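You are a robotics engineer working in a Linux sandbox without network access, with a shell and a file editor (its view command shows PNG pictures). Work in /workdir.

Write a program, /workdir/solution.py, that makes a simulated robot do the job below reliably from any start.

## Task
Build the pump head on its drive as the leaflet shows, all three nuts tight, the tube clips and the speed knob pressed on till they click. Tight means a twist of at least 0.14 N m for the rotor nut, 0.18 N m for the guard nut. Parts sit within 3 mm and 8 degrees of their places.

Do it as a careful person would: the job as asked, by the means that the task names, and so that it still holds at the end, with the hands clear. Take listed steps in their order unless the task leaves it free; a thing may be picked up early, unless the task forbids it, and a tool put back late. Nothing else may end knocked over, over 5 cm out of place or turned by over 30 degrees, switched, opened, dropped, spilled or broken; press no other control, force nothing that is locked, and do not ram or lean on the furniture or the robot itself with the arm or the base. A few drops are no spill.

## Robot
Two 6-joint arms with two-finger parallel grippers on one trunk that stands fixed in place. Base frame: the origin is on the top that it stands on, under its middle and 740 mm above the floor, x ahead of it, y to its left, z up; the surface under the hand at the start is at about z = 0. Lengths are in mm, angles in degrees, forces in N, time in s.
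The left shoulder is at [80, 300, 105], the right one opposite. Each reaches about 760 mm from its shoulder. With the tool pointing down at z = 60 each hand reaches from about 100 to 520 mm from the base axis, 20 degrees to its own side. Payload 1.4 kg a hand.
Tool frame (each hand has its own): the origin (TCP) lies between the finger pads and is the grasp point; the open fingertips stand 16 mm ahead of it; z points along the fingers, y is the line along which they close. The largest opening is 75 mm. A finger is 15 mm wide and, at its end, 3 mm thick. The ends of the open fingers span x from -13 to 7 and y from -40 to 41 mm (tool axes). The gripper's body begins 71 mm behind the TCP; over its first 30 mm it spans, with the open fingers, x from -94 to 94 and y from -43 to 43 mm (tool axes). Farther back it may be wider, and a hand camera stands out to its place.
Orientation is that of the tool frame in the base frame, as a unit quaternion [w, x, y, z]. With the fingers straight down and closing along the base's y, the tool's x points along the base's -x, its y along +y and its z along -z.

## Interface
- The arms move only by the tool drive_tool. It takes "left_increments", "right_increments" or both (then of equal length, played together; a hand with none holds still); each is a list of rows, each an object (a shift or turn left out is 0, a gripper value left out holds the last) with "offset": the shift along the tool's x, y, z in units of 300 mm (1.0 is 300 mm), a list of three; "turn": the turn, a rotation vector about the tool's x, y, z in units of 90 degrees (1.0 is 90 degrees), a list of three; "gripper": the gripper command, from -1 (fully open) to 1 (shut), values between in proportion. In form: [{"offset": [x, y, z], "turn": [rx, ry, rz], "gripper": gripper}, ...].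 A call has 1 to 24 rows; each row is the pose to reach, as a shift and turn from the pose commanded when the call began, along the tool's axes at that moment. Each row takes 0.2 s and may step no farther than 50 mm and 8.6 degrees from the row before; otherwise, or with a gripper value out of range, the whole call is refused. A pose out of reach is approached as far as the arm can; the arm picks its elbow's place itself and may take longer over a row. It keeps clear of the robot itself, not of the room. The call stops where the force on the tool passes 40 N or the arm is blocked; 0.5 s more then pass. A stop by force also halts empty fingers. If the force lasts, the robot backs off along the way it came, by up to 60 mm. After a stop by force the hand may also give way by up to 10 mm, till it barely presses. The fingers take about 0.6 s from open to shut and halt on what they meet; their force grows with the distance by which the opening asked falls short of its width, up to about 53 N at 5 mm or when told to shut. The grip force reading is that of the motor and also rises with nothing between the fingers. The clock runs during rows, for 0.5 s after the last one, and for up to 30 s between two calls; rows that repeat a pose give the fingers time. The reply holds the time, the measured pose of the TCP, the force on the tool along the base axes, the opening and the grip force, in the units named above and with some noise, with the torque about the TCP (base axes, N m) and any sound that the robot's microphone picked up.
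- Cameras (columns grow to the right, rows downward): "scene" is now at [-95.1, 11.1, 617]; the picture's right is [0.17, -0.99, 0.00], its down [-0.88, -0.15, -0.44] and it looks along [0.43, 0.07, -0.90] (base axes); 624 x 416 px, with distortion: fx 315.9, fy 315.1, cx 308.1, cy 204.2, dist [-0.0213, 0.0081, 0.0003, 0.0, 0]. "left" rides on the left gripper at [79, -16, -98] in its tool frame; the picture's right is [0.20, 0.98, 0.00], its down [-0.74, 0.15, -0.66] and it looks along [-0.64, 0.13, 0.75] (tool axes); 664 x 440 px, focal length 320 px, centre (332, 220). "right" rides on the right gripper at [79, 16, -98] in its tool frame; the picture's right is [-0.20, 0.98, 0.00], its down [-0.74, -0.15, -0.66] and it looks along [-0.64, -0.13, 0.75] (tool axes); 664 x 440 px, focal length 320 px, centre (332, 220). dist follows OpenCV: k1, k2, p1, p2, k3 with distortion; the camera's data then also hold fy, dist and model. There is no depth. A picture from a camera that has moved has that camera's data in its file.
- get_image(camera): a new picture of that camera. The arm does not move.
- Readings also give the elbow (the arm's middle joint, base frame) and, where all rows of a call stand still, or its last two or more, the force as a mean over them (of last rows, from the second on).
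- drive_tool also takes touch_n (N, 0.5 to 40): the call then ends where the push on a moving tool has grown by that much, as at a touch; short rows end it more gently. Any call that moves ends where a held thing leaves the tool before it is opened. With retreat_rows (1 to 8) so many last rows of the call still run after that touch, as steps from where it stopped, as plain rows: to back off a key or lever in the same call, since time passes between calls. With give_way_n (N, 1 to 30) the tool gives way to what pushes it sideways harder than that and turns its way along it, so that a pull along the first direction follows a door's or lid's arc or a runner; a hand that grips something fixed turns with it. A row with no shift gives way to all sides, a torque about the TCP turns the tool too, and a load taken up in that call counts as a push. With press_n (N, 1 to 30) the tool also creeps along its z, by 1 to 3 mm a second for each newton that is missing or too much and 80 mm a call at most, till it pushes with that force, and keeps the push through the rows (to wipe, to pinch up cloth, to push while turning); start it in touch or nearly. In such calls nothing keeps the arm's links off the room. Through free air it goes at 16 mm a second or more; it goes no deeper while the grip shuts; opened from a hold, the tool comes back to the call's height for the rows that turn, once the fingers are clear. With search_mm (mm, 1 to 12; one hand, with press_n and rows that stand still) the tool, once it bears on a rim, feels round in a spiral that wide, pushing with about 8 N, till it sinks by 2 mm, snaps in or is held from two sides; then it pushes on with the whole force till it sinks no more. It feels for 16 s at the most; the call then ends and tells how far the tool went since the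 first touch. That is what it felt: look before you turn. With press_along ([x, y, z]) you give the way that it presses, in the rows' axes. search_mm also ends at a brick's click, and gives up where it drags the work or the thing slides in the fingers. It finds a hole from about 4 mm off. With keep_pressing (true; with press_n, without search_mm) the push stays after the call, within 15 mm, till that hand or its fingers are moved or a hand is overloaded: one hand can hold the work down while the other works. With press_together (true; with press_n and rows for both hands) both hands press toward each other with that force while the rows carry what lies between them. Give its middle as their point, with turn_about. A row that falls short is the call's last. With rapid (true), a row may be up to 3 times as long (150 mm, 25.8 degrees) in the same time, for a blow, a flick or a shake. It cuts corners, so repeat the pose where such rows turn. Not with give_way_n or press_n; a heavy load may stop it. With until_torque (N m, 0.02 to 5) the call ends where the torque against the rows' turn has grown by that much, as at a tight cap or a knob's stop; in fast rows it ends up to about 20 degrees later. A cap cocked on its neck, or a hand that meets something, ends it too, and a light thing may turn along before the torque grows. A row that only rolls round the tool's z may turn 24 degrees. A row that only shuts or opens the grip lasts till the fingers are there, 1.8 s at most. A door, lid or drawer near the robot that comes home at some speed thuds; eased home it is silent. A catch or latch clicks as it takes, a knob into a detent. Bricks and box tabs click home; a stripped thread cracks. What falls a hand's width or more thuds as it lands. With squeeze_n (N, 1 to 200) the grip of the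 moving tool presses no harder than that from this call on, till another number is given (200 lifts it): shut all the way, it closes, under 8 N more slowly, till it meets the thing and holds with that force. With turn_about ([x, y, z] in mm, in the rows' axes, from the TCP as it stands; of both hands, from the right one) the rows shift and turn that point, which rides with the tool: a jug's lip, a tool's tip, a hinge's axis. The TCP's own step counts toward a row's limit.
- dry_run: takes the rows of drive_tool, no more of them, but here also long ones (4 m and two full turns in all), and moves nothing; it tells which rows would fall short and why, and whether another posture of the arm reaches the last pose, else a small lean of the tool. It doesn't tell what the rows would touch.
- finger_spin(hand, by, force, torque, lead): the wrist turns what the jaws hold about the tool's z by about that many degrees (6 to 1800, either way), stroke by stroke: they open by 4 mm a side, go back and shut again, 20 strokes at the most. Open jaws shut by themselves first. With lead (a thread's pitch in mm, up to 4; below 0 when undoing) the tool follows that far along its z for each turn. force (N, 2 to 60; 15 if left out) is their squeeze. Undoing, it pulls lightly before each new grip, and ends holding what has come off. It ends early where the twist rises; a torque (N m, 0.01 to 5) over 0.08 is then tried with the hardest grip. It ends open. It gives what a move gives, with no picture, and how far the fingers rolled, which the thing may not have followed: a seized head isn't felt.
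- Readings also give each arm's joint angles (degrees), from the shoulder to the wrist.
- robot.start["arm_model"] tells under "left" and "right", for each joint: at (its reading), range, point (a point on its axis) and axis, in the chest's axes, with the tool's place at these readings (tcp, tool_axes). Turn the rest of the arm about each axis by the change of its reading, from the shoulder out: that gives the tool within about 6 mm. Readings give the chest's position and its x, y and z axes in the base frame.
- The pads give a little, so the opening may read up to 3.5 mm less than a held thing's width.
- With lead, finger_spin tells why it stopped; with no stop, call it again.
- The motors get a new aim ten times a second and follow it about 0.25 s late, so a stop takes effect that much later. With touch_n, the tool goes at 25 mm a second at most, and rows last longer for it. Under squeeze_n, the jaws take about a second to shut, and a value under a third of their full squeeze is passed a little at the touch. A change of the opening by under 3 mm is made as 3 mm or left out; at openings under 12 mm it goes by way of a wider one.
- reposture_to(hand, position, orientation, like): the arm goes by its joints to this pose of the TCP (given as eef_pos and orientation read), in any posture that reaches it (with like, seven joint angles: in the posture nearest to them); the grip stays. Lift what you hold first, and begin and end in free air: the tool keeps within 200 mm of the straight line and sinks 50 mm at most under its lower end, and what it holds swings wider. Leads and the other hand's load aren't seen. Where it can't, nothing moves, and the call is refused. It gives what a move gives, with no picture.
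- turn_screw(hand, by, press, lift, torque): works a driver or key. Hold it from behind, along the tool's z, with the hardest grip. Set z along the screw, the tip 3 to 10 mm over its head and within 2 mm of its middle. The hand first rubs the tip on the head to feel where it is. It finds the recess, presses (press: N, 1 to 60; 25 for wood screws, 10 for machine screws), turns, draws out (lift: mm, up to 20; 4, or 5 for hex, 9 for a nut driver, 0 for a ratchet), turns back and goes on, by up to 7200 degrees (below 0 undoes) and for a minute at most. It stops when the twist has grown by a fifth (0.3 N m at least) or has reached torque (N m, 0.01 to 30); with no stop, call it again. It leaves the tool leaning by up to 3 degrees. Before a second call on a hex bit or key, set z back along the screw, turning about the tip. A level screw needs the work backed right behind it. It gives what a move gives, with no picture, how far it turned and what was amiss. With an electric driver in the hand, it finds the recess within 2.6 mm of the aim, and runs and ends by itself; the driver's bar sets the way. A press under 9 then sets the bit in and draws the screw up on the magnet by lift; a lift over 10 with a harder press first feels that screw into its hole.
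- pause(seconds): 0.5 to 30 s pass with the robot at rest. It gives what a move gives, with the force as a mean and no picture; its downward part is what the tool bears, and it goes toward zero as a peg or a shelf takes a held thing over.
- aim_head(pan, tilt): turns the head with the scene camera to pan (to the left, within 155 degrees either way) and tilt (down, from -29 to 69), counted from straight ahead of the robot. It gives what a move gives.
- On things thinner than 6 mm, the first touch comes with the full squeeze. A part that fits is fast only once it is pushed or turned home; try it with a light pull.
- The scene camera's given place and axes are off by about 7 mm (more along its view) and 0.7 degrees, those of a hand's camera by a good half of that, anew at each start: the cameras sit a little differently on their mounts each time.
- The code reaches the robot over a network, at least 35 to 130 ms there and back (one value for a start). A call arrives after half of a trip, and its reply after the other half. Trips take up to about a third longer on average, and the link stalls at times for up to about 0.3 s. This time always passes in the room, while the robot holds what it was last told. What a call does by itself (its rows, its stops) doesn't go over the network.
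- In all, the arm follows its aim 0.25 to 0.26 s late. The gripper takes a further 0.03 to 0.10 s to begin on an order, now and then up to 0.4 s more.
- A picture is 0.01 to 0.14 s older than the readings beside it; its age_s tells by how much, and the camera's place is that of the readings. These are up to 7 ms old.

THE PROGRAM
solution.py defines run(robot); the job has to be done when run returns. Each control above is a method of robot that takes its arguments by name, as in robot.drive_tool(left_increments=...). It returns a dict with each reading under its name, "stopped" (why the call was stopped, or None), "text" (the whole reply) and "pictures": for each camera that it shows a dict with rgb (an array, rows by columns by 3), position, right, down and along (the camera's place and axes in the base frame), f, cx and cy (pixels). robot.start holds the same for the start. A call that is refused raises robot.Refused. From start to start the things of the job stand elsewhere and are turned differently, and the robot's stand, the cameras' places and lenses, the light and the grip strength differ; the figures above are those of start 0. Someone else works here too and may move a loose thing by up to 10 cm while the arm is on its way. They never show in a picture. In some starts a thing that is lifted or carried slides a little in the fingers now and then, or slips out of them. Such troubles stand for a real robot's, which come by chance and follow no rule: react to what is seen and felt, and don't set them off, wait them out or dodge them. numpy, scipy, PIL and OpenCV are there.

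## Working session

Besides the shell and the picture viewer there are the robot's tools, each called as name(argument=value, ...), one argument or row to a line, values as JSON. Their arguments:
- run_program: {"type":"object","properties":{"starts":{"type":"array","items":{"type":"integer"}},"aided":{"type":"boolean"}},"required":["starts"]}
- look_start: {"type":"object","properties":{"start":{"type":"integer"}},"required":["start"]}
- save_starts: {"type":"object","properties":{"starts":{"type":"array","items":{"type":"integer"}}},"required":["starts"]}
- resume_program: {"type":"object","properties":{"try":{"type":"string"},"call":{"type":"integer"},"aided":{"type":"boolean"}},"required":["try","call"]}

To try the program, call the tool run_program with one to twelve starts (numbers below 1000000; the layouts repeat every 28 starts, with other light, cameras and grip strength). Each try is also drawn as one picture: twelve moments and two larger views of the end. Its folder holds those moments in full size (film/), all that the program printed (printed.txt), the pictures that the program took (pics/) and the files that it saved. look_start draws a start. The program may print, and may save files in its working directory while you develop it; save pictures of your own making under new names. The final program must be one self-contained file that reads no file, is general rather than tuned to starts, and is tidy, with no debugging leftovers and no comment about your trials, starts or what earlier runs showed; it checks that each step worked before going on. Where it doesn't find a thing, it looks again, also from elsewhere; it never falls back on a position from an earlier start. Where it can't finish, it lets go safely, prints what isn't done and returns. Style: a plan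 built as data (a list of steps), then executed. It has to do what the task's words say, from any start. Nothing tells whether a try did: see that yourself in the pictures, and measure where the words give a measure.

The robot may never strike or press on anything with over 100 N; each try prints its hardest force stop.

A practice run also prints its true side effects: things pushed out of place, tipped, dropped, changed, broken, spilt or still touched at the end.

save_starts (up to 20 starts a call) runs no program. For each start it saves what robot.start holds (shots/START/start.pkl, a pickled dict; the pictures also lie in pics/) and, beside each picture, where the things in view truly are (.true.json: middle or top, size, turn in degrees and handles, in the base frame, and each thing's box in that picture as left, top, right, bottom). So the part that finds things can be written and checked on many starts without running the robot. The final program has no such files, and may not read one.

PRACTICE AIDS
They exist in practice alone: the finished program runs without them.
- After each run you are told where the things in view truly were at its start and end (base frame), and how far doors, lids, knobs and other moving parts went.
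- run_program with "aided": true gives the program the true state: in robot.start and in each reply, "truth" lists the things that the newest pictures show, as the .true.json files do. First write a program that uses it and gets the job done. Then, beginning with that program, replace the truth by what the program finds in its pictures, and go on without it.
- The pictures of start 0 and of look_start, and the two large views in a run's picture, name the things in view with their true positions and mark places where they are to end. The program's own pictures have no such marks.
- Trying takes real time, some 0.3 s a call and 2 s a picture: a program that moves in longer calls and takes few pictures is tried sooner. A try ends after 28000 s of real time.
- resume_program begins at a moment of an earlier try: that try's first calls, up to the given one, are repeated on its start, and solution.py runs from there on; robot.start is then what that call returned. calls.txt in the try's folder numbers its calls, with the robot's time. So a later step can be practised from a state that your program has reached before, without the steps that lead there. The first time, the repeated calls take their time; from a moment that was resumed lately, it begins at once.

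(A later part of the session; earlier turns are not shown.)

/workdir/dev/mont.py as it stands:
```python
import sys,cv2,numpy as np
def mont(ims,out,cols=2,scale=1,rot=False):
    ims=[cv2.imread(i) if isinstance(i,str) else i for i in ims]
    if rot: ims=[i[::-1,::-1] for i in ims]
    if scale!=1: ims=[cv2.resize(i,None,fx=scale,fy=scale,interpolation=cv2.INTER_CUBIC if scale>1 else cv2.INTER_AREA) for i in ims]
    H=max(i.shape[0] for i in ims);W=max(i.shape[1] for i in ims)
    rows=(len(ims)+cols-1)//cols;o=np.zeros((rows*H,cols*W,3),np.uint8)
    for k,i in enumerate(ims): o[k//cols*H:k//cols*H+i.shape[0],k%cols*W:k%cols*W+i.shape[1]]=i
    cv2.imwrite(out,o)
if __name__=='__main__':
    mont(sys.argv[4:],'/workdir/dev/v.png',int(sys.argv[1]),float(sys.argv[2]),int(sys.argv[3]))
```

```bash
cd /workdir && sed -n 368,395p runs/019_start225/notes.txt | cut -c1-220; echo ......; sed -n 470,500p runs/019_start225/notes.txt | cut -c1-260
```

```text
[475 t728 p103] misfit track [ 0.19 -0.11  0.16]
[475 t728 p103] CHECKPOINT 6 475 cpu 70
[480 t735 p104]    see r drive True 0.82 0.29 [-1.1 -0.5  0.1  0.1  0.2  0.1]
[480 t735 p104]    see r leaflet True 0.7 0.26 [-3.5  0.6 -0.1  0.   0.1 -1.2]
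[480 t735 p104]    see r board True 0.91 0.26 [-0.4  0.3 -0.2  0.   0.   0.1]
[480 t735 p104]    identify blue clip True [('blue clip', 0.75, 0.71, 1.0, 0)] True [456.6 -87.6   7.6] tilt 89.0
[480 t735 p104]    identify knob None [None, None] None [ 445.7 -212.4   27.1] tilt 0.0
[480 t735 p104] cost 81.0
[480 t735 p104] leg right (20, (0, 0, 20), 115, 4) 0 7 0 [144.9  100.55   7.65]
[487 t756 p105]    see r blue clip True 0.72 0.93 [ 0.6 -0.8 -1.5 -0.1 -0.1  0.3]
[489 t760 p105] closed in [ 0.59  0.31  0.15  0.01  0.04 -0.02] [-0.1, 0.9, 0.2]
[492 t762 p106]    see r blue clip True 0.6 0.69 [ 0.1 -0.   0.2  0.3 -0.2 -0.1]
[497 t772 p106] set down [ 1.39 -0.87 -0.53 -0.01  0.16  0.41] [0.3, 0.6, 2.9]
[502 t776 p107]    identify blue clip True [('blue clip', 0.72, 0.7, 1.0, 0)] True [132.2 108.4   7.7] tilt 89.0
[502 t776 p107] cost 47.0
[502 t776 p107] leg left (20, (0, 0, 20), 60, 4) 0 7 0 [355.07 119.03  56.3 ]
[510 t793 p107] SETBACK the robot's own body is in the arm's way 
[514 t798 p108]    see l board True 0.83 0.23 [ 0.4 -0.9  0.1 -0.   0.   0.1]
[514 t798 p108]    see l rack True 0.66 0.39 [-1.8  0.2  3.3 -0.1  0.2 -0.1]
[514 t798 p108]    identify blue clip True [('blue clip', 0.76, 0.68, 1.0, 0)] True [132.4 110.8   7.6] tilt 91.0
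[514 t798 p108] cost 60.0
[514 t798 p108] leg left (20, (0, 0, 20), 70, 8) 0 7 0 [355.06 118.98  56.31]
[518 t805 p108] SETBACK the robot's own body is in the arm's way 
[522 t809 p109]    identify blue clip True [('blue clip', 0.76, 0.61, 1.0, 0)] True [133.1 110.6   7.5] tilt 90.0
[522 t809 p109] cost 78.0
[522 t809 p109] leg left (20, (0, 0, 20), -85, 4) 0 7 0 [337.45 312.9    7.65]
[529 t841 p110]    see l blue clip True 0.75 1.0 [ 1.  -0.4  0.4  0.4 -0.3  0.1]
[531 t843 p110] closed in [ 0.99 -0.49  0.9   0.3  -0.07  0.09] [0.1, -0.1, -0.4]
......
[662 t1045 p137]    twice red clip [0.71 0.67 0.68 0.63 0.67]
[662 t1045 p137]    moved [-0. -0. -0. -0.  0.  0.]
[662 t1045 p137] miss [ 0.79  0.6   0.44 -0.3  -0.11  0.02]
[668 t1053 p139]    see r drive True 0.71 0.58 [ 0.1  0.4 -0.1 -0.   0.  -0. ]
[668 t1053 p139]    see l drive True 0.66 0.38 [-0.3 -0.   0.  -0.  -0.  -0. ]
[668 t1053 p139]    twice red clip [0.64 0.59 0.61 0.56 0.67]
[668 t1053 p139]    moved [-0.3  0.8  0.   0.1 -0.9  4.1]
[668 t1053 p139] miss [ 0.27  1.17 -0.53  0.09 -1.21  4.02]
[674 t1062 p141]    see r drive True 0.7 0.57 [ 0.5  0.3 -0.3 -0.   0.  -0.1]
[674 t1062 p141]    see l drive True 0.67 0.38 [-0.3  0.   0.1  0.  -0.  -0. ]
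[674 t1062 p141]    twice red clip [0.6  0.6  0.59 0.61 0.64]
[674 t1062 p141]    moved [-0.8  1.  -0.1  0.4  1.1  4.5]
[674 t1062 p141] miss [0.13 1.21 0.05 0.58 0.9  4.33]
[680 t1071 p143]    see r drive True 0.69 0.58 [ 0.7  0.3 -0.6 -0.1  0.  -0.1]
[680 t1071 p143]    see l drive True 0.69 0.38 [-0.4 -0.   0.1 -0.   0.   0. ]
[680 t1071 p143]    twice red clip [0.5  0.47 0.47 0.56 0.58]
[680 t1071 p143]    moved [-1.   0.8  0.2  1.1  2.5  6.1]
[680 t1071 p143] miss [-1.75  1.51  2.24  1.56  2.43  6.04]
[681 t1074 p143] down 0 [-0.67  2.01 -0.34  1.27  1.01 -0.22] [0.8, 1.3, 1.4]
[682 t1076 p143] down 2 [-0.25  2.4  -0.9   1.41  0.79 -0.32] [-0.6, 0.9, 3.5]
[683 t1080 p143] down 4 [-0.07  3.01 -0.65  1.61  0.99 -0.72] [-0.1, 0.1, 1.2]
[685 t1082 p143] REPLY drive_tool {'right hand out of reach, approached as far as the arm can': 'row 1 (row 1: the arm would meet the other arm; short by 4.0 mm and 1.0 degrees)'}
[685 t1082 p143] SETBACK the arm fell short of a pose 
[688 t1085 p143] REPLY drive_tool {'right hand out of reach, approached as far as the arm can': 'row 2 (row 2: the arm would meet the other arm; short by 8.0 mm and 0.0 degrees)'}
[688 t1085 p143] SETBACK the arm fell short of a pose 
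[691 t1088 p143] REPLY drive_tool {'right hand out of reach, approached as far as the arm can': 'row 2 (row 2: the arm would meet the other arm; short by 4.0 mm and 0.0 degrees)'}
[691 t1088 p143] SETBACK the arm fell short of a pose 
[692 t1089 p143] REPLY drive_tool {'left hand out of reach, approached as far as the arm can': 'row 2 (row 2: the arm would meet the other arm; short by 7.0 mm and 0.0 degrees)'}
[692 t1089 p143] SETBACK the arm fell short of a pose 
[693 t1090 p143] REPLY drive_tool {'left hand out of reach, approached as far as the arm can': 'row 1 (row 1: the arm would meet the other arm; short by 12.0 mm and 0.0 degrees)'}
[693 t1090 p143] SETBACK the arm fell short of a pose 
```

```bash
cd /workdir && sed -n 535,580p runs/019_start249/notes.txt | cut -c1-260; cat dev/hooks.py | head -80
```

```text
[699 t1057 p164]    see r blue clip True 0.74 1.0 [-0.5  0.8  2.8  0.3 -0.2 -0. ]
[699 t1057 p164] misfit blue clip [0.18 2.41 0.23]
[699 t1057 p164] press with left 328 10 2.3
[709 t1074 p165]    see l drive True 0.78 0.63 [ 0.  -0.   0.4  0.1  0.  -0.1]
[709 t1074 p165]    see l blue clip True 0.72 0.92 [ 0.6  1.2  1.2  0.1 -0.3 -0.3]
[711 t1076 p165] closed in [-1.09 -0.31 -2.18  0.23 -0.45 -0.1 ] [0.3, 0.0, 3.6]
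[712 t1078 p165] pressed 8 [-0.05 -0.4   1.06 -0.41 -0.26 -0.28] [-0.2, -0.9, 7.6] []
[713 t1080 p165] pressed 14 [-0.89  0.74 -0.33 -0.   -0.04 -0.16] [-1.0, 0.9, 11.7] []
[714 t1082 p165] REPLY drive_tool {'heard': 'snap'}
[714 t1082 p165] pressed 19 [-0.2   0.53 -1.9   0.12 -0.07 -0.26] [0.0, -0.8, 16.6] ['snap']
[717 t1084 p166]    see l drive True 0.77 0.65 [ 0.2 -0.2 -0.   0.   0.   0. ]
[717 t1084 p166]    see l blue clip True 0.7 0.96 [ 0.5  0.9 -0.2  0.  -0.6 -0.1]
[717 t1084 p166] misfit blue clip [0.02 0.54 0.84]
[717 t1084 p166] CHECKPOINT 5 717 cpu 110
[722 t1090 p167]    see r board True 0.97 0.2 [ 2.1  0.3 -0.4  0.1 -0.1  0.4]
[722 t1090 p167]    see r rack True 0.73 0.85 [ 0.9  0.   2.8 -0.4  0.2  0.5]
[722 t1090 p167]    identify red clip True [('red clip', 0.79, 0.68, 1.0, 0)] True [ 240.4 -422.     7.4] tilt 90.0
[722 t1090 p167] cost 55.0
[722 t1090 p167] leg right (20, (0, 0, 20), -45, 4) 0 7 0 [315.61 -35.43  56.3 ]
[726 t1097 p167] SETBACK the robot's own body is in the arm's way 
[730 t1101 p168]    see r board True 0.81 0.52 [ 1.1  0.2  0.3 -0.1 -0.1  0.4]
[730 t1101 p168]    see r rack True 0.73 0.57 [ 1.4 -2.4  1.1 -0.1  0.1  0.1]
[730 t1101 p168]    identify red clip True [('red clip', 0.67, 0.66, 1.0, 0)] True [ 240.5 -422.8    7.9] tilt 90.0
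[730 t1101 p168] cost 73.0
[730 t1101 p168] leg right (20, (0, 0, 20), -50, 4) 0 7 0 [315.61 -35.38  56.3 ]
[734 t1108 p168] SETBACK the robot's own body is in the arm's way 
[738 t1112 p169]    see r board True 0.81 0.53 [ 1.   0.4 -0.1 -0.  -0.1  0.3]
[738 t1112 p169]    see r rack True 0.74 0.59 [ 1.1 -1.9  0.8 -0.1  0.   0.1]
[738 t1112 p169]    identify red clip True [('red clip', 0.7, 0.68, 1.0, 0)] True [ 240.4 -422.5    7.7] tilt 90.0
[738 t1112 p169] cost 80.0
[738 t1112 p169] leg right (20, (0, 0, 20), -65, 8) 0 7 0 [315.64 -35.41  56.3 ]
[745 t1135 p170]    see r red clip True 0.75 1.0 [-0.   1.   1.5 -0.3  0.6 -0.6]
[746 t1137 p170] closed in [ 0.24 -0.5   0.46  0.49  0.25  0.72] [-0.7, 0.8, 0.3]
[749 t1140 p171]    see r red clip True 0.75 0.69 [-0.2  1.1  1.3 -0.3 -0.  -0.4]
[757 t1157 p171] REPLY drive_tool {'right hand out of reach, approached as far as the arm can': 'row 2 (row 2: joint 6 at its end (1 is at the shoulder); short by 5.0 mm and 2.0 degrees)'}
[757 t1157 p171] SETBACK the arm fell short of a pose 
[764 t1170 p171] REPLY drive_tool {'stopped': 'stopped in row 15 (right hand): the held thing left the tool; the commanded pose is now the measured one', 'heard': 'thud', 'stopped in row 15 (right hand)': 'the held thing left the tool; the commanded pose is no
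[764 t1170 p171] SETBACK the red clip has slipped out of the fingers 
[770 t1179 p172]    see h drive True 0.66 0.67 [ 0.1  0.8  0.1  0.  -0.  -0. ]
[770 t1179 p172]    see h leaflet True 0.7 1.0 [ 2.   0.1 -0.2  0.   0.1 -0.1]
[770 t1179 p172]    see h board True 0.67 1.0 [-0.6 -0.3 -0.2 -0.  -0.  -0. ]
[770 t1179 p172]    see h rack True 0.63 0.99 [-0.5  1.5  1.2  0.   0.  -0.1]
[770 t1179 p172]    search guard nut 1:534,-316
[773 t1184 p173]    see l drive True 0.79 0.6 [-0.2 -0.2  0.   0.  -0.  -0. ]
[773 t1184 p173]    see l leaflet True 0.84 0.29 [ 1.4  1.  -0.1  0.1  0.   0.3]
[773 t1184 p173]    see l board True 0.69 0.76 [-0.   0.  -0.3 -0.  -0.  -0.1]
# development hooks, exec'd after the program's source
import pickle,time,os,sys,traceback
sys.path.insert(0,'/workdir/dev')
from mont import mont
np.set_printoptions(precision=2,suppress=True,linewidth=200)
DEV=type('D',(),dict(n=0,t=0,pic=0,truth=[],items=[],log=[],cur=None,bench=None,calls=0))
def note(*a):
    with open('notes.txt','a') as f: print(f'[{DEV.calls} t{DEV.t:.0f} p{DEV.pic}]',*a,file=f)
_call=Link.call
def call(self,name,**k):
    r=_call(self,name,**k); DEV.calls+=1
    if 'time' in r: DEV.t=r['time']
    if DEV.t>LIMIT: raise KeyboardInterrupt('dev time limit')
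    if r.get('truth'): DEV.truth=r['truth']
    DEV.log.append((name,k,{a:b for a,b in r.items() if a!='pictures'}))
    odd={a:b for a,b in r.items() if not any(a.endswith(e) for e in ('eef_pos','orientation','force','torque','opening','angles','elbow','z of','text','time','pictures','truth','tilt','chest position','chest axes','so far')) and b}
    if odd and name!='dry_run': note('REPLY',name,odd)
    return r
Link.call=call
def flush():
    p=DEV.cur
    if p is None: return
    im=cv2.resize((255*(p.rgb[:,:,::-1]/255)**.8).astype('u1'),None,fx=2,fy=2,interpolation=cv2.INTER_CUBIC)
    for uv,c in zip(DEV.items,itertools.cycle([(0,255,0),(255,0,255),(0,255,255),(255,255,0)])):
        for q in uv*2+.5: cv2.circle(im,tuple((q*16).astype(int)),11,c,-1,cv2.LINE_AA,4)
    cv2.imwrite(f'o{DEV.pic:03d}.jpg',im if p.size[0]==624 else im[::-1,::-1],[1,88]); DEV.items=[]; DEV.cur=None
_pic=Link.picture
def picture(self,camera):
    flush(); p=_pic(self,camera); DEV.pic+=1; DEV.cur=p
    if DEV.bench is not None: pickle.dump((camera,p.rgb.astype('u1'),p.given_pose,p.focal,p.middle,p.distortion,snapshot(DEV.bench),DEV.truth),open(f'k{DEV.pic:03d}.pkl','wb')) if os.environ.get('KEEP','1')=='1' else 0
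    return p
Link.picture=picture
def snapshot(b):
    f=b.filter; u=f.used; ref=lambda p: None if p is None else (p.hand if isinstance(p,Arm) else b.things.index(p))
    return dict(mean=f.mean[:u].copy(),cov=f.cov[:u,:u].astype('f8'),readings={k:v for k,v in b.link.readings.items() if k not in('pictures','truth')},stand=b.stand,
      arms=[{**{k:getattr(a,k) for k in('given_mount','command','lag','joints','barred','taken_at')},'held':ref(a.held),'grasp':a.grasp and tuple(a.grasp)} for a in b.arms],
      things=[(ref(t.parent),{k:v for k,v in vars(t).items() if k not in('filter','name','kind','shape','parent','block','shunned','chances')}) for t in b.things])
def restore(b,s):
    u=len(s['mean']); b.filter.mean[:u]=s['mean']; b.filter.cov[:u,:u]=s['cov']; b.stand=s['stand']
    de=lambda p: None if p is None else ([a for a in b.arms if a.hand==p][0] if isinstance(p,str) else b.things[p])
    for t,(p,d) in zip(b.things,s['things']): vars(t).update(d); t.parent=de(p)
    for a,d in zip(b.arms,s['arms']): vars(a).update(d); a.held=de(d['held']); a.grasp=d['grasp'] and Grasp(*d['grasp'])
    b.link.readings={**b.link.readings,**s['readings']}
_tm=Filter.take_match
def take_match(self,relation,match,floor):
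    c=getattr(DEV,'centre',np.zeros(3)); DEV.last=(match,to_twist(shift(*-c)@inv(relation().pose)@match.pose@shift(*c))); _tm(self,relation,match,floor)
Filter.take_match=take_match
def show(bench,shot,thing):
    if thing.known: DEV.items.append(shot.picture.outline(thing.shape,inv(shot.camera().pose)@thing.pose,bench.blockers(shot,thing.shape,thing.pose,[thing])).pixels)
_see=Bench.see
def see(self,shot,thing,*a,**k):
    DEV.last=None; DEV.centre=thing.shape.centre; r=_see(self,shot,thing,*a,**k)
    if r is not None: show(self,shot,thing); note('   see',shot.arm.hand[0] if shot.arm else 'h',thing.name,r,*((round(DEV.last[0].quality,2),round(DEV.last[0].share,2),DEV.last[1].round(1)) if DEV.last else ()))
    return r
Bench.see=see
_st=Bench.see_twice
def st(self,shots,thing):
    a=thing.within_parent().pose@shift(*thing.shape.centre); r=_st(self,shots,thing); show(self,shots[1],thing); note('   moved',to_twist(inv(a)@thing.within_parent().pose@shift(*thing.shape.centre)).round(1)); return r
Bench.see_twice=st
_id=Bench.identify; _bg=Bench.best_guess; _lc=TopView.shows_colour
def bg(self,*a): r=_bg(self,*a); DEV.q=getattr(DEV,'q',[])+[r[0] and (a[1].name,round(float(r[0].quality),2),round(float(r[0].weakest),2),round(float(r[0].share),2),a[0].picture.hole_agreement(a[1].shape,r[0].pose))]; DEV.col=None; return r
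def lc(self,*a): DEV.col=_lc(self,*a); return DEV.col
Bench.best_guess=bg; TopView.shows_colour=lc
def identify(self,shot,thing,*a,**k):
    DEV.q=[]; r=_id(self,shot,thing,*a,**k); show(self,shot,thing); note('   identify',thing.name,r,DEV.q,DEV.col,*((thing.centre.round(1),'tilt',angle_between(thing.pose[:3,2],UP).round()) if thing.known else ())); return r
Bench.identify=identify
_se=Bench.search
def search(self,shot):
    m=[t for t in self.things if not t.known]; r=_se(self,shot)
    for t in m: show(self,shot,t)
    note('   search',' '.join(f'{t.name}:'+(f'{t.centre[0]:.0f},{t.centre[1]:.0f}' if t.known else 'MISSING') for t in m)); return r
Bench.search=search
_init=Bench.__init__
def init(self,*a): _init(self,*a); DEV.bench=self
Bench.__init__=init
def checkpoint(name): pickle.dump((DEV.calls,DEV.pic,snapshot(DEV.bench)),open(f'cp_{name}.pkl','wb')); note('CHECKPOINT',name,DEV.calls,'cpu',round(time.process_time()))
def finish(): flush(); pickle.dump(DEV.log,open('log.pkl','wb')); note('END cpu',round(time.process_time()))
```

```bash
cd /workdir && sed -n 430,470p runs/019_start225/notes.txt | cut -c1-200; sed -n 500,520p runs/019_start225/notes.txt | cut -c1-250; ls runs/019_start225 | grep -v "^[ok][0-9]" ; ls runs/019_start225/film
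```

```text
[594 t930 p122]    see r board True 0.95 0.25 [ 1.4  0.1 -0.1 -0.  -0.1  0. ]
[594 t930 p122]    see r rack True 0.52 0.37 [-0.2 -2.6  1.2 -0.2  0.1  0.1]
[594 t930 p122]    identify red clip True [('red clip', 0.77, 0.77, 1.0, 0)] True [ 204.8 -296.7    7.7] tilt 90.0
[594 t930 p122]    identify guard nut 2 True [('guard nut 2', 0.86, 0.8, 0.78, 1), ('knob', 0.68, 0.63, 0.8, 1)] True [ 256.5 -243.2    8. ] tilt 1.0
[594 t930 p122] cost 78.0
[594 t930 p122] leg right (20, (0, 0, 20), 95, 4) 0 7 0 [158.1  -46.55   7.65]
[601 t960 p123]    see r red clip True 0.7 1.0 [-0.2  0.   0.6  0.3  0.2  0.2]
[603 t962 p123] closed in [ 0.23 -0.04  0.85  0.06 -0.06  0.12] [-0.3, -0.1, 0.6]
[606 t965 p124]    see r red clip True 0.71 0.74 [ 0.2  0.8  1.   0.6 -0.2  0.3]
[611 t973 p124] set down [-1.84  0.36 -0.13 -0.08  0.06  0.54] [-0.7, -0.3, 4.7]
[616 t977 p125]    identify red clip True [('red clip', 0.75, 0.73, 1.0, 0)] True [172.6 -54.8   8.1] tilt 90.0
[616 t977 p125] cost 47.0
[616 t977 p125] leg right (20, (0, 0, 20), 60, 4) 0 7 0 [354.31  67.    56.3 ]
[622 t983 p126]    see r red clip True 0.73 1.0 [ 1.3 -0.   0.3  0.2 -0.2 -0.6]
[624 t986 p126] closed in [ 0.58 -0.03  0.33 -0.35 -0.08 -0.09] [0.8, 0.3, -0.7]
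[627 t989 p127]    see r red clip True 0.75 0.84 [-0.1 -2.6 -0.8  0.4  0.1  0.6]
[634 t1001 p129]    see r drive True 0.65 0.58 [ 1.4  1.  -0.8 -0.1  0.1 -0.2]
[634 t1001 p129]    see l drive True 0.68 0.39 [-0.8 -0.5 -0.9 -0.1  0.1 -0.1]
[634 t1001 p129]    twice red clip [0.66 0.62 0.63 0.62 0.64]
[634 t1001 p129]    moved [-0.  -0.3 -0.2  0.  -0.   0.2]
[640 t1010 p131]    see r drive True 0.7 0.56 [ 0.6  0.5 -0.1 -0.   0.  -0.1]
[640 t1010 p131]    see l drive True 0.65 0.39 [-0.3 -0.1  0.1  0.   0.  -0.1]
[640 t1010 p131]    twice red clip [0.77 0.73 0.73 0.59 0.74]
[640 t1010 p131]    moved [-0.  -0.  -0.  -0.   0.1  0. ]
[640 t1010 p131] miss [-0.57  1.16  1.98  0.1   0.27 -0.01]
[646 t1018 p133]    see r drive True 0.7 0.58 [ 0.4  0.3 -0.1 -0.   0.  -0.1]
[646 t1018 p133]    see l drive True 0.64 0.38 [-0.3 -0.1  0.1 -0.   0.  -0. ]
[646 t1018 p133]    twice red clip [0.7  0.59 0.66 0.65 0.68]
[646 t1018 p133]    moved [ 0.   0.  -0.   0.   0.1  0. ]
[646 t1018 p133] miss [ 1.21 -0.2  -1.72  0.02 -0.09  0.04]
[652 t1027 p135]    see r drive True 0.72 0.58 [ 0.4  0.3 -0.5 -0.1  0.  -0.1]
[652 t1027 p135]    see l drive True 0.67 0.39 [-0.4 -0.1  0.1 -0.   0.  -0. ]
[652 t1027 p135]    twice red clip [0.7  0.66 0.66 0.66 0.68]
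[652 t1027 p135]    moved [ 0.  0. -0. -0.  0.  0.]
[652 t1027 p135] miss [0.23 0.02 0.04 0.02 0.21 0.05]
[653 t1030 p135] down 0 [ 0.31  0.93 -1.21  0.24  0.28 -0.13] [-0.7, -1.1, 4.1]
[654 t1033 p135] down 2 [-0.05  0.48 -1.77  0.66  0.46 -0.42] [-1.2, -0.8, 1.1]
[655 t1036 p135] down 4 [-0.15  0.55 -1.89  0.76  0.3  -0.38] [-1.0, -1.4, 1.6]
[662 t1045 p137]    see r drive True 0.72 0.57 [ 0.9  0.7  0.  -0.   0.  -0.2]
[662 t1045 p137]    see l drive True 0.65 0.38 [-0.4 -0.  -0.   0.  -0.  -0. ]
[662 t1045 p137]    twice red clip [0.71 0.67 0.68 0.63 0.67]
[693 t1090 p143] SETBACK the arm fell short of a pose 
[694 t1091 p143] REPLY drive_tool {'left hand out of reach, approached as far as the arm can': 'row 1 (row 1: the arm would meet the other arm; short by 13.0 mm and 0.0 degrees)'}
[694 t1091 p143] SETBACK the arm fell short of a pose 
[695 t1092 p143] REPLY drive_tool {'left hand out of reach, approached as far as the arm can': 'row 1 (row 1: the arm would meet the other arm; short by 4.0 mm and 0.0 degrees)'}
[695 t1092 p143] SETBACK the arm fell short of a pose 
[696 t1093 p143] REPLY drive_tool {'left hand out of reach, approached as far as the arm can': 'row 1 (row 1: the arm would meet the other arm; short by 6.0 mm and 0.0 degrees)'}
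[696 t1093 p143] SETBACK the arm fell short of a pose 
[697 t1094 p143] REPLY drive_tool {'left hand out of reach, approached as far as the arm can': 'row 1 (row 1: the arm would meet the other arm; short by 13.0 mm and 0.0 degrees)'}
[697 t1094 p143] SETBACK the arm fell short of a pose 
[698 t1094 p143] REPLY drive_tool {'left hand out of reach, approached as far as the arm can': 'row 1 (row 1: the arm would meet the other arm; short by 6.0 mm and 0.0 degrees)'}
[698 t1094 p143] SETBACK the arm fell short of a pose 
[699 t1095 p143] REPLY drive_tool {'left hand out of reach, approached as far as the arm can': 'row 1 (row 1: the arm would meet the other arm; short by 13.0 mm and 0.0 degrees)'}
[699 t1095 p143] SETBACK the arm fell short of a pose 
[700 t1096 p143] REPLY drive_tool {'left hand out of reach, approached as far as the arm can': 'row 2 (row 2: the arm would meet the other arm; short by 5.0 mm and 0.0 degrees)'}
[700 t1096 p143] SETBACK the arm fell short of a pose 
[701 t1097 p143] REPLY drive_tool {'left hand out of reach, approached as far as the arm can': 'row 1 (row 1: the arm would meet the other arm; short by 6.0 mm and 0.0 degrees)'}
[714 t1108 p143] RSS 645
[714 t1108 p143] CHECKPOINT end 714 cpu 158
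[714 t1108 p143] END cpu 158
calls.txt
cp_10.pkl
cp_11.pkl
cp_12.pkl
cp_13.pkl
cp_5.pkl
cp_6.pkl
cp_7.pkl
cp_8.pkl
cp_9.pkl
cp_end.pkl
film
film.png
log.pkl
notes.txt
pics
printed.txt
solution.py
00_0s.png
01_42s.png
02_89s.png
03_125s.png
04_177s.png
05_246s.png
06_379s.png
07_524s.png
08_648s.png
09_758s.png
10_955s.png
11_1114s.png
```

```bash
cd /workdir && sed -n 1,250p src/h_bench.py
```

```text
# ---------------------------------------------------------------- the bench as the program knows it

Shot = namedtuple("Shot", "picture camera arm")
Reading = namedtuple("Reading", "merit thing match guess pose")
GOOD_MATCH, FAINT_MATCH = 0.42, 0.24
LEAD_WORTH = 0.13
CLEAR_OUTLINE, FAINT_OUTLINE = 0.6, 0.33
SLACK_LOOSE, SLACK_HELD = (3, 3, 0.5, 1, 1, 5), (3, 0.3, 3, 1, 8, 1)
SLACK_FIXTURE, SLACK_MOUNTED = (2, 2, 0.1, 0.05, 0.05, 0.8), (1, 1, 0.1, 0.1, 0.1, 5)
SLACK_SLIPPED = (6, 1.5, 6, 4, 15, 4)
View = namedtuple("View", "farther slant cost")
VIEWS = (View(1, 0.2, 0), View(1.45, 0.2, 3), View(1, 0.48, 3), View(1.45, 0.48, 5), View(1.9, 0.2, 6), View(1.9, 0.48, 8))
FIXTURES = ("drive", "leaflet", "board", "rack")
TOPS = {"drive": (112, 70, DECK), "board": (68, 92, BOARD_TOP), "guard": (78, 28, GUARD_HEIGHT)}
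BEHIND_LEAFLET = Shape().block(290, 0, 200, 2400, 0, 900).block(0, 780, 1400, 400, 0, 90)
BEYOND_RACK = Shape().block(270, 0, 420, 400, 0, 100).block(280, -260, 420, 200, 0, 30)


def parked(arm):
    return np.array([50.0 * SIDE[arm.hand], -45, 32, -27, 0, 0])


class Bench:
    """The arms and the things, and the looks that keep their estimates true."""

    def __init__(self, robot, parts):
        self.link, self.filter = Link(robot), Filter()
        self.arms = [Arm(self.link, self.filter, hand) for hand in SIDE]
        self.head_mount = self.filter.add([6, 6, 10, 0.6, 0.6, 0.6])
        self.things = [Thing(self.filter, name, KINDS[kind]) for name, kind in [*zip(FIXTURES, FIXTURES), *parts]]
        self.drive, self.leaflet, self.board, self.rack = self.things[:4]
        self.refuted, self.stand = [], None

    def named(self, name):
        return next(thing for thing in self.things if thing.name == name)

    def placed(self, but=()):
        return [thing for thing in self.things if thing.known and thing not in but]

    def other(self, arm):
        return self.arms[1 - self.arms.index(arm)]

    def bodies(self, but=()):
        """Shapes and poses of all that stands on the bench, with the wall and the neighbours' apparatus."""
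        bodies = [(thing.shape, thing.pose) for thing in self.placed(but)]
        if self.leaflet.known:
            bodies.append((BEHIND_LEAFLET, self.leaflet.pose))
            if self.rack.known:
                bodies.append((BEYOND_RACK, frame(self.leaflet.pose[:3, :3], self.rack.pose[:3, 3]) @ rot_z(-90)))
        return bodies + ([(GUARD_STAND, self.stand)] if self.stand is not None else [])

    def space(self, arm, but=(), alone=False):
        """What an arm has to keep clear of; alone, the other arm counts as parked."""
        other = self.other(arm)
        balls = np.concatenate(other.balls(parked(other) if alone else other.joints, OPEN))
        return Space(arm, self.bodies([arm.held, *but]), balls[balls[:, 3] > 7])

    # ---- pictures

    def shoot(self, arm=None):
        """A picture of an arm's camera or of the head's."""
        if arm:
            return Shot(arm.picture(), arm.camera, arm)
        picture = self.link.picture("scene")
        return Shot(picture, lambda: Estimate.exact(picture.given_pose) @ self.filter.twist(self.head_mount), None)

    def blockers(self, shot, shape, pose, but=()):
        """The solids that may hide a shape from a camera, in the camera's frame."""
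        eye, solids = shot.camera().pose, [np.zeros((0, FACES, 4))]
        target = apply(inv(eye) @ pose, shape.centre)
        bodies = [(gripper_shape(round(arm.opening, 1)), arm.pose) for arm in self.arms]
        bodies += [(thing.shape, thing.pose) for thing in self.placed(but) if thing.seen_close or not thing.small]
        for body, place in bodies:
            centre = apply(inv(eye) @ place, body.centre)
            nearest = unit(target) * np.clip(centre @ unit(target), 0, norm(target))
            if norm(centre - nearest) < body.radius + shape.radius:
                solids.append(moved_solids(body.solids, inv(eye) @ place))
        return np.concatenate(solids)

    def top_view(self, shot):
        bodies = [(ROBOT, np.eye(4))] + ([(gripper_shape(round(shot.arm.opening, 1)), shot.arm.pose)] if shot.arm else [])
        balls = [group for arm in self.arms for group in arm.balls(arm.joints, arm.opening)[arm is shot.arm:]]
        return TopView(shot.picture, shot.camera().pose, hulls_of(bodies), np.concatenate(balls), hulls_of(self.bodies()))

    def see_fingers(self, shot):
        arm = shot.arm
        shape, expected = gripper_shape(round(arm.opening, 1)), arm.lens().inverse()
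        floor = match_floor(expected.pose, (0, 0, 0), shape.radius)
        found = shot.picture.match(shape, [(expected.pose, self.filter.spread(expected) + floor)], [])
        if found and found[0][0].quality > 0.6:
            self.filter.take_match(lambda: arm.lens().inverse(), found[0][0], 6 * floor)

    def take_match(self, shot, thing, match):
        doubt = 1 if shot.arm and thing not in self.things[1:4] else 16
        self.filter.take_match(lambda: shot.camera().inverse() @ thing.locate(), match,
                               doubt * match_floor(match.pose, thing.shape.centre, thing.shape.radius))

    def slacks(self, thing):
        """By how much a thing may have moved unseen, the likelier first."""
        if thing.parent in self.arms:
            return SLACK_HELD, SLACK_SLIPPED
        return (SLACK_MOUNTED if thing.parent else SLACK_FIXTURE if thing.name in FIXTURES else SLACK_LOOSE,)

    def nearest_match(self, shot, thing, slack=None, widening=1):
        """The best match near where a thing is expected, or None if too little of it is in sight."""
        shape, expected = thing.shape, shot.camera().inverse() @ thing.locate()
        blockers = self.blockers(shot, shape, thing.pose, [thing])
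        outline = shot.picture.outline(shape, expected.pose, blockers)
        if outline.weights.sum() < 22 or outline.share < 0.15:
            return None
        cov = widening * (self.filter.spread(expected) + match_floor(expected.pose, shape.centre, shape.radius))
        if slack:
            cov = cov + spread_in(thing.within_parent().pose, shape.centre, slack)
        found = shot.picture.match(shape, [(expected.pose, cov)], blockers, 2 * widening)
        return found[0][0] if found else None

    def see(self, shot, thing, slacks=None):
        """Matches a thing near where it is expected. True if it is there, False if not, None if out of sight."""
        best, moved = self.nearest_match(shot, thing), None
        if not best:
            return None
        for slack, widening in [(slack, 1) for slack in slacks or self.slacks(thing)] + [(None, 4)] * (thing is self.drive):
            match = self.nearest_match(shot, thing, slack, widening)
            if match and match.quality > best.quality + 0.06:
                best, moved = match, slack
            if best.quality > 0.62:
                break
        if best.quality < GOOD_MATCH + (0.1 if thing is self.drive and shot.arm else 0.05 * bool(moved)):
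            return None if best.quality > FAINT_MATCH and not moved and thing.name not in FIXTURES else False
        if moved:
            thing.loosen(moved)
        self.take_match(shot, thing, best)
        return True

    def see_twice(self, shots, thing):
        """Matches a held thing in both hands' pictures, so that a slip counts only if the two agree on it."""
        before, outcomes = self.filter.copy(), []
        for slack, order in [(None, shots), *itertools.product(self.slacks(thing), (shots, shots[::-1]))]:
            self.filter.restore(before)
            if slack:
                thing.loosen(slack)
            qualities = []
            for shot in order:
                match = self.nearest_match(shot, thing)
                qualities.append(match.quality if match else FAINT_MATCH)
                if qualities[-1] > GOOD_MATCH:
                    self.take_match(shot, thing, match)
            outcomes.append((np.mean(qualities) - 0.04 * bool(slack), self.filter.copy()))
        note("   twice", thing.name, np.array([outcome[0] for outcome in outcomes]))
        quality, state = max(outcomes, key=lambda outcome: outcome[0])
        self.filter.restore(state)
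        return bool(quality > FAINT_MATCH)

    def see_fixtures(self, shot, but=()):
        for thing in self.placed([*but, *self.things[len(FIXTURES):]]):
            self.see(shot, thing)

    def see_all(self, shots, things):
        """Matches the things in this order. One is missing if a picture should show it and none does."""
        seen = {}
        for thing in dict.fromkeys(things):
            verdicts = [self.see(shot, thing) for shot in shots if thing.known]
            seen[thing] = any(verdicts) or (False if False in verdicts else None)
        if seen.get(self.drive) is False:
            raise DriveMoved("the drive has moved")
        return seen

    def look(self, arm, things):
        return self.see_all([self.shoot(arm)], things)

    def best_guess(self, shot, thing, guesses, keep, but=()):
        """The best match out of guessed poses with their sigmas, and the guess that led to it."""
        camera, leads = shot.camera(), {}
        for pose, sigmas in guesses:
            expected = camera.inverse() @ Estimate.exact(pose)
            leads[id(expected.pose)] = (expected.pose, self.filter.spread(expected) + spread_in(pose, thing.shape.centre, sigmas),
                                        pose, sigmas)
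        blockers = self.blockers(shot, thing.shape, guesses[0][0], [thing, *self.riders(thing), *but])
        found = shot.picture.match(thing.shape, [lead[:2] for lead in leads.values()], blockers, keep)
        return (found[0][0], leads[id(found[0][1])][2:]) if found else (None, None)

    def adopt(self, shot, thing, match, guess):
        thing.put(*guess)
        self.take_match(shot, thing, match)
        thing.hand_to(None)
        if thing.name == "guard" and thing.pose[2, 3] > GUARD_REST / 2:
            self.stand = thing.pose

    def riders(self, thing):
        return [other for other in self.things if thing in (other.parent, getattr(other.parent, "parent", None))]

    def footings(self, thing, point, eye, rise):
        """The places at which a thing may stand if its centre, so high over its foot, lies on a line of sight."""
        def under(height):
            return eye + (point - eye) * (height + rise - eye[2]) / (point - eye)[2] - rise * UP

        def outside(support, place):
            return (np.abs(apply(inv(support.pose), place)[:2]) - TOPS[support.name][:2]).max()

        if thing.name == "guard":
            return [under(GUARD_REST), under(0)]
        supports = [support for support in self.placed() if support.name in TOPS]
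        tops = [(support, under(support.pose[2, 3] + TOPS[support.name][2])) for support in supports]
        places = [place for support, place in tops if outside(support, place) < 10]
        covered = any(outside(support, under(0)) < -10 for support in supports if support.name in FIXTURES)
        return places if places and covered else [under(0), *places]

    def guesses(self, thing, point, eye, reach):
        """Poses with sigmas in which a thing might rest on the line of sight from an eye to a point."""
        step, guesses = float(np.clip(900 / thing.shape.radius, 10, 30)), []
        for rest in thing.kind.rests:
            stand = resting(thing.shape, rest.turn)
            tilting = 8 if rest.cost is None and rest.period == 360 else 1.5
            sigmas = (reach, reach, 0.3 * tilting, tilting, tilting, 0.4 * step if rest.period else 0.01)
            for place in self.footings(thing, point, eye, apply(stand, thing.shape.centre)[2]):
                guesses += [(shift(*place) @ rot_z(yaw) @ stand, sigmas) for yaw in np.arange(0, max(rest.period, 1), step)]
        return guesses

    def lookalikes(self, thing):
        return [other for other in self.things
                if other is thing or other.small and thing.small and other.kind.colour == thing.kind.colour]

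    def readings_of(self, shot, thing, reach):
        """What may lie near a thing's place: a match for each loose kind of like colour, the likeliest first."""
        loose = sorted((other for other in self.lookalikes(thing) if not other.parent),
                       key=lambda other: (other is thing, not other.seen_close))
        readings = []
        for other in {id(other.kind): other for other in loose}.values():
            guesses = self.guesses(other, thing.centre, thing.seen_from, reach)
            guesses += [(thing.pose, (reach / 2, reach / 2, 2, 3, 3, 5))] * (other is thing and thing.seen_close)
            match, guess = self.best_guess(shot, other, guesses, 10, [thing])
            if match:
                pose = shot.camera().pose @ match.pose
                readings.append(Reading(shot.picture.merit(other.shape, match) + 0.05 * (pose[2, 2] > 0.9), other, match, guess, pose))
        return sorted(readings, key=lambda reading: -reading.merit)

    def verdict(self, shot, thing, readings):
        """Whether the likeliest reading is to be believed; None if another look has to tell."""
        _, found, match, _, pose = readings[0]
        if match.quality < GOOD_MATCH + 0.05:
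            return False
        if match.share < 0.5 or shot.picture.hole_agreement(found.shape, match.pose) < (found.name == "knob"):
            return None
        if match.weakest < FAINT_OUTLINE:
            return False
        if not thing.small:
            return True
        if not self.top_view(shot).shows_colour(found.kind, match.pose):
```

```bash
cd /workdir && sed -n 250,480p src/h_bench.py
```

```text
        if not self.top_view(shot).shows_colour(found.kind, match.pose):
            return False
        eye, centre = shot.camera().pose[:3, 3], apply(pose, found.shape.centre)
        others = [other for other in self.lookalikes(thing) if other.known and other is not thing]
        if any(other.parent and beside_ray(other.centre, eye, centre) < 9 for other in others):
            return None
        if found is not thing and found.seen_close:
            if any(other.seen_close and norm(other.centre - centre) < 20 for other in others):
                return False
            for other in others:
                other.seen_close = bool(other.parent)
        rivalled = any(readings[0].merit - rival.merit < 0.05 for rival in readings[1:])
        return found.sighted_again(pose) or match.weakest > CLEAR_OUTLINE and not rivalled or None

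    def identify(self, shot, thing, reach):
        """Finds from close by how a thing rests near where it is thought to be. None if that is still unclear.

        Where another thing of its colour turns out to lie there, the two change places.
        """
        readings = self.readings_of(shot, thing, reach)
        verdict = self.verdict(shot, thing, readings) if readings else None
        if not verdict:
            return verdict
        _, found, match, guess, _ = readings[0]
        if found is not thing:
            thing.forget()
            if found.known:
                self.suspect(thing, found.centre, found.seen_from)
        self.adopt(shot, found, match, guess)
        found.seen_close, found.seen_from = True, shot.camera().pose[:3, 3]
        for other in self.placed([found]):
            if found.small and other.small and not other.parent and norm(other.centre - found.centre) < 14:
                other.forget()
        return found is thing or None

    # ---- searching

    @staticmethod
    def suspect(thing, point, eye):
        thing.put(shift(*(point - thing.shape.centre)), (6, 6, 5, 1, 1, 1))
        thing.seen_from = eye

    def refute(self, thing):
        if not thing.seen_close:
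            self.refuted.append((thing.kind.colour, thing.small, thing.centre))
        thing.forget()

    def refutations(self, thing, point):
        return sum((thing.kind.colour, thing.small) == (colour, small) and norm((point - spot)[:2]) < 25
                   for colour, small, spot in self.refuted)

    def leads(self, view, thing):
        """Groups of guesses, each for one place where a large thing might stand."""
        kind, flat = thing.kind, (0.02, 0.02, 0.02) if thing.name in FIXTURES else (0.5, 1, 1)
        if thing.name == "rotor":
            return [[(shift(*point) @ rot_z(yaw), (7, 7, *flat, 6)) for yaw in np.arange(0, 90, 15)] for point in view.blots(kind, 10)]
        turns = rot_z([0, 180] if thing is self.drive else [0])
        return [[(pose @ turn, (6, 6, *flat, 250 / kind.shape.radius)) for turn in turns]
                for pose in view.sweep(kind, GUARD_REST if thing.name == "guard" else 0, 10 if thing is self.rack else 5)]

    def may_stand(self, thing, pose):
        """The leaflet faces the robot, the rack stands well to its right, and nothing is where it was looked for in vain."""
        if thing is self.leaflet and inv(pose)[0, 3] > -250:
            return False
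        if thing is self.rack and not (self.leaflet.known and (inv(self.leaflet.pose) @ pose)[1, 3] < -250):
            return False
        return not self.refutations(thing, apply(pose, thing.shape.centre))

    def find_large(self, shot, view, thing):
        kind, options = thing.kind, []
        for guesses in self.leads(view, thing):
            match, guess = self.best_guess(shot, thing, guesses, 3)
            if match and match.share > 0.4 and self.may_stand(thing, guess[0]):
                colour = view.colour_share(kind, view.eye @ match.pose)
                options.append((match.quality * min(0.3 + 2 * colour, 1), match, guess))
        if options and max(option[0] for option in options) > (0.52 if thing is self.rack else 0.36):
            self.adopt(shot, thing, *max(options, key=lambda option: option[0])[1:])
            thing.seen_from = view.eye[:3, 3]

    def find_small(self, shot, view, things, level, ground, region):
        """Places things of one colour at the likeliest spots on a level. Each vain hunt makes fainter leads count."""
        kind, eye, leads = things[0].kind, view.eye[:3, 3], []
        least = LEAD_WORTH / (1 + max(thing.vain_hunts for thing in things))
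        for score, point in view.spots(kind.colour, len(things) + 6, level + 15, ground, region):
            match = self.best_guess(shot, things[0], self.guesses(things[0], point, eye, 4), 3)[0] if score > least / 2 else None
            if match:
                centre = apply(view.eye @ match.pose, kind.shape.centre)
                if beside_ray(centre, eye, point) > 9:
                    centre = point + (point - eye) * 6 / (eye - point)[2]
                outlined = np.exp(6 * (max(match.weakest, 0.3 * (kind.colour in VIVID)) - 0.45)) * match.share ** 2
                leads.append((score * outlined * 0.25 ** self.refutations(things[0], centre), centre))
        for worth, point in sorted(leads, key=lambda lead: -lead[0]):
            taken = any(norm(other.centre - point) < 17 for other in self.placed() if other.small)
            thing = next((thing for thing in things if not thing.known), None)
            if thing and worth > least and not taken:
                self.suspect(thing, point, eye)

    def search(self, shot):
        """Places the things whose places aren't known, as far as a picture shows them. Gives the cells that it shows."""
        view = self.top_view(shot)
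        for name in (*FIXTURES, "guard", "track", "plate", "rotor"):
            if self.named(name).anchor is None:
                view.cover(hulls_of(self.bodies()))
                self.find_large(shot, view, self.named(name))
        guard, levels = self.named("guard"), [(0, "bench", True)]
        if self.drive.known:
            levels.append((DECK, "cream", np.all(np.abs(apply(inv(self.drive.pose), GRID)[..., :2]) < TOPS["drive"][:2], axis=-1)))
        for level, ground, region in levels:
            for colour in ("white", *VIVID, "black"):
                missing = [thing for thing in self.things if thing.small and thing.anchor is None and thing.kind.colour == colour]
                if missing:
                    bodies = self.bodies([self.board] + [guard] * (colour != "brass" and not guard.parent))
                    view.cover([hull for hull in hulls_of(bodies) if hull[:, 2].max() > level + 2], level + 15)
                    self.find_small(shot, view, missing, level, ground, region)
        view.cover(hulls_of(self.bodies([self.board])))
        return cv2.erode(np.uint8(view.in_sight(12)), np.ones((5, 5))).astype(bool)

    def survey(self):
        """Searches the bench with the head's camera, afresh for all that no hand's camera has seen or that has gone."""
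        for arm in self.arms:
            self.travel(arm, parked(arm))
        shot = self.shoot()
        for thing in self.placed():
            if not thing.parent and (self.see(shot, thing) is False if thing.name in FIXTURES else not thing.seen_close):
                thing.forget()
        return self.search(shot)

    def first_chances(self, thing, seen):
        """How likely each cell in the arms' reach is to hold a thing that the head's camera has not found."""
        cells = GRID[::3, ::3] + 12 * UP
        room = self.space(self.arms[0], [self.board]).clearance(np.concatenate([cells, 0 * cells[..., :1]], axis=-1)[:, :, None])
        reach = np.min([norm(cells - arm_base(hand), axis=-1) for hand in SIDE], axis=0)
        free = ((room > 8) & (reach < 620) & (cells[..., 0] > 40)).repeat(3, 0).repeat(3, 1)[:len(GRID), :GRID.shape[1]]
        from_middle = norm(GRID - (self.drive.centre if self.drive.known else (300, 0, 0)), axis=-1)
        chances = free * np.where(seen, 0.08, 1) * np.exp(-from_middle / 150)
        if thing.lost_at is not None:
            chances += np.where(free, 0.6, 0.1) * np.exp(-(norm((GRID - thing.lost_at)[..., :2], axis=-1) / 110) ** 2)
        return chances

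    def hunt(self, thing):
        """Finds a thing, if need be by looking with the hands' cameras at one likely place after another."""
        seen = self.survey()
        if thing.chances is None and not thing.known:
            thing.chances = self.first_chances(thing, seen)
        for _ in range(12):
            if thing.known:
                return
            cell = peaks(disc_mean(thing.chances, 45) * np.sqrt(thing.chances), 0, 1)[0]
            away = norm(GRID - GRID[cell], axis=-1)
            points = GRID[(thing.chances > 0.3 * thing.chances[cell]) & (away < 90)]
            try:
                seen = (away < 25) | self.search(self.shoot(self.go_to_view(points[::len(points) // 30 + 1] + 12 * UP, 240, [])))
            except Setback:
                seen = away < 70
            if not thing.known:
                thing.chances[seen] *= 0.03
        if not thing.known:
            self.refuted.clear()
            thing.vain_hunts += 1
            raise Setback(f"the {thing.name} is nowhere to be seen")

    # ---- going places

    def travel(self, arm, joints, opening=None):
        """Brings an arm to joint angles on a free way, after parking the other one unless that holds something."""
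        other = self.other(arm)
        if not other.held and np.abs(other.joints - parked(other)).max() > 10 and np.abs(joints - parked(arm)).max() > 10:
            self.travel(other, parked(other))
        if opening is not None and opening < arm.opening - 5:
            arm.grip(opening)
        if np.abs(joints - arm.aim).max() < 0.5 and opening is None:
            return
        load = body_balls(arm.held) if arm.held else None
        for _ in range(4):
            way = self.space(arm).route(joints, max(arm.opening, opening or 0), load)
            if arm.admits(arm.rows_through(way)):
                return arm.move(way, opening)
        raise Setback("the robot's own body is in the arm's way")

    def viewpoints(self, arm, points, distance, view, earlier, but):
        """Joint angles from which an arm's camera sees points well and not as before, with their costs."""
        middle, other = points.mean(axis=0), self.other(arm)
        bearings, tilts = np.meshgrid(np.arange(0, 360, 15), (-15, 0, 15, 30, 45, 60))
        cameras = pointing(bearings.ravel(), tilts.ravel()) @ arm.lens().pose
        sights = cameras[:, :3, :3] @ unit(np.array([0, -view.slant, 1]))
        cameras[:, :3, 3] = middle - sights * distance * view.farther
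        joints = arm.solve(cameras @ inv(arm.lens().pose))
        room = self.space(arm, alone=not other.held).room(joints, OPEN, body_balls(arm.held) if arm.held else None)
        costs = (view.cost + np.abs(angle_between(sights, -UP) - 35) / 12 + np.abs(joints - arm.joints).max(axis=1) / 60
                 + np.maximum(20 - joint_room(joints), 0) / 8 + np.maximum(25 - room, 0) / 6)
        for sight in earlier:
            costs += 8 * np.exp(-angle_between(sights, sight) / 20)
        bodies = [(thing.shape, thing.pose) for thing in self.placed(but)] + [(ROBOT, np.eye(4))]
        if other.held:
            costs += 14 * (sights @ unit(middle - other.camera().pose[:3, 3])) ** 2
            bodies.append((gripper_shape(round(other.opening, 1)), other.pose))
        solids = np.concatenate([moved_solids(shape.solids, pose) for shape, pose in bodies])

        def unseen(camera):
            _, down, depth = apply(inv(camera), points).T
            return np.mean(hidden(camera[:3, 3], points, solids) | (np.abs(down) > 0.66 * depth))

        return [(costs[i] + 20 * unseen(cameras[i]), arm, joints[i], sights[i])
                for i in np.flatnonzero((room > 10) & (joint_room(joints) > 4))]

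    def go_to_view(self, points, distance, earlier, arms=None, but=()):
        """Brings a camera to a new view of points, and notes its line of sight among the earlier ones."""
        options, untried = [], list(VIEWS)
        for _ in range(6):
            while untried and not (options and options[0][0] < untried[0].cost + 3):
                view = untried.pop(0)
                options += [option for arm in arms or self.arms for option in self.viewpoints(arm, points, distance, view, earlier, but)]
                options.sort(key=lambda option: option[0])
            if not options:
                break
            _, arm, joints, sight = options.pop(0)
            try:
                self.travel(arm, joints, None if arm.held else OPEN)
            except Setback:
                options = [option for option in options if option[1] is not arm or np.abs(option[2] - joints).max() > 15]
                continue
            earlier.append(sight)
            return arm
        raise Setback("no good view is in reach")

    def view(self, thing, distance, earlier, arms=None):
        """A picture of a thing from a new side."""
        return self.shoot(self.go_to_view(thing.outposts, distance, earlier, arms, [thing]))
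```

View /workdir/runs/019_start225/film/11_1114s.png

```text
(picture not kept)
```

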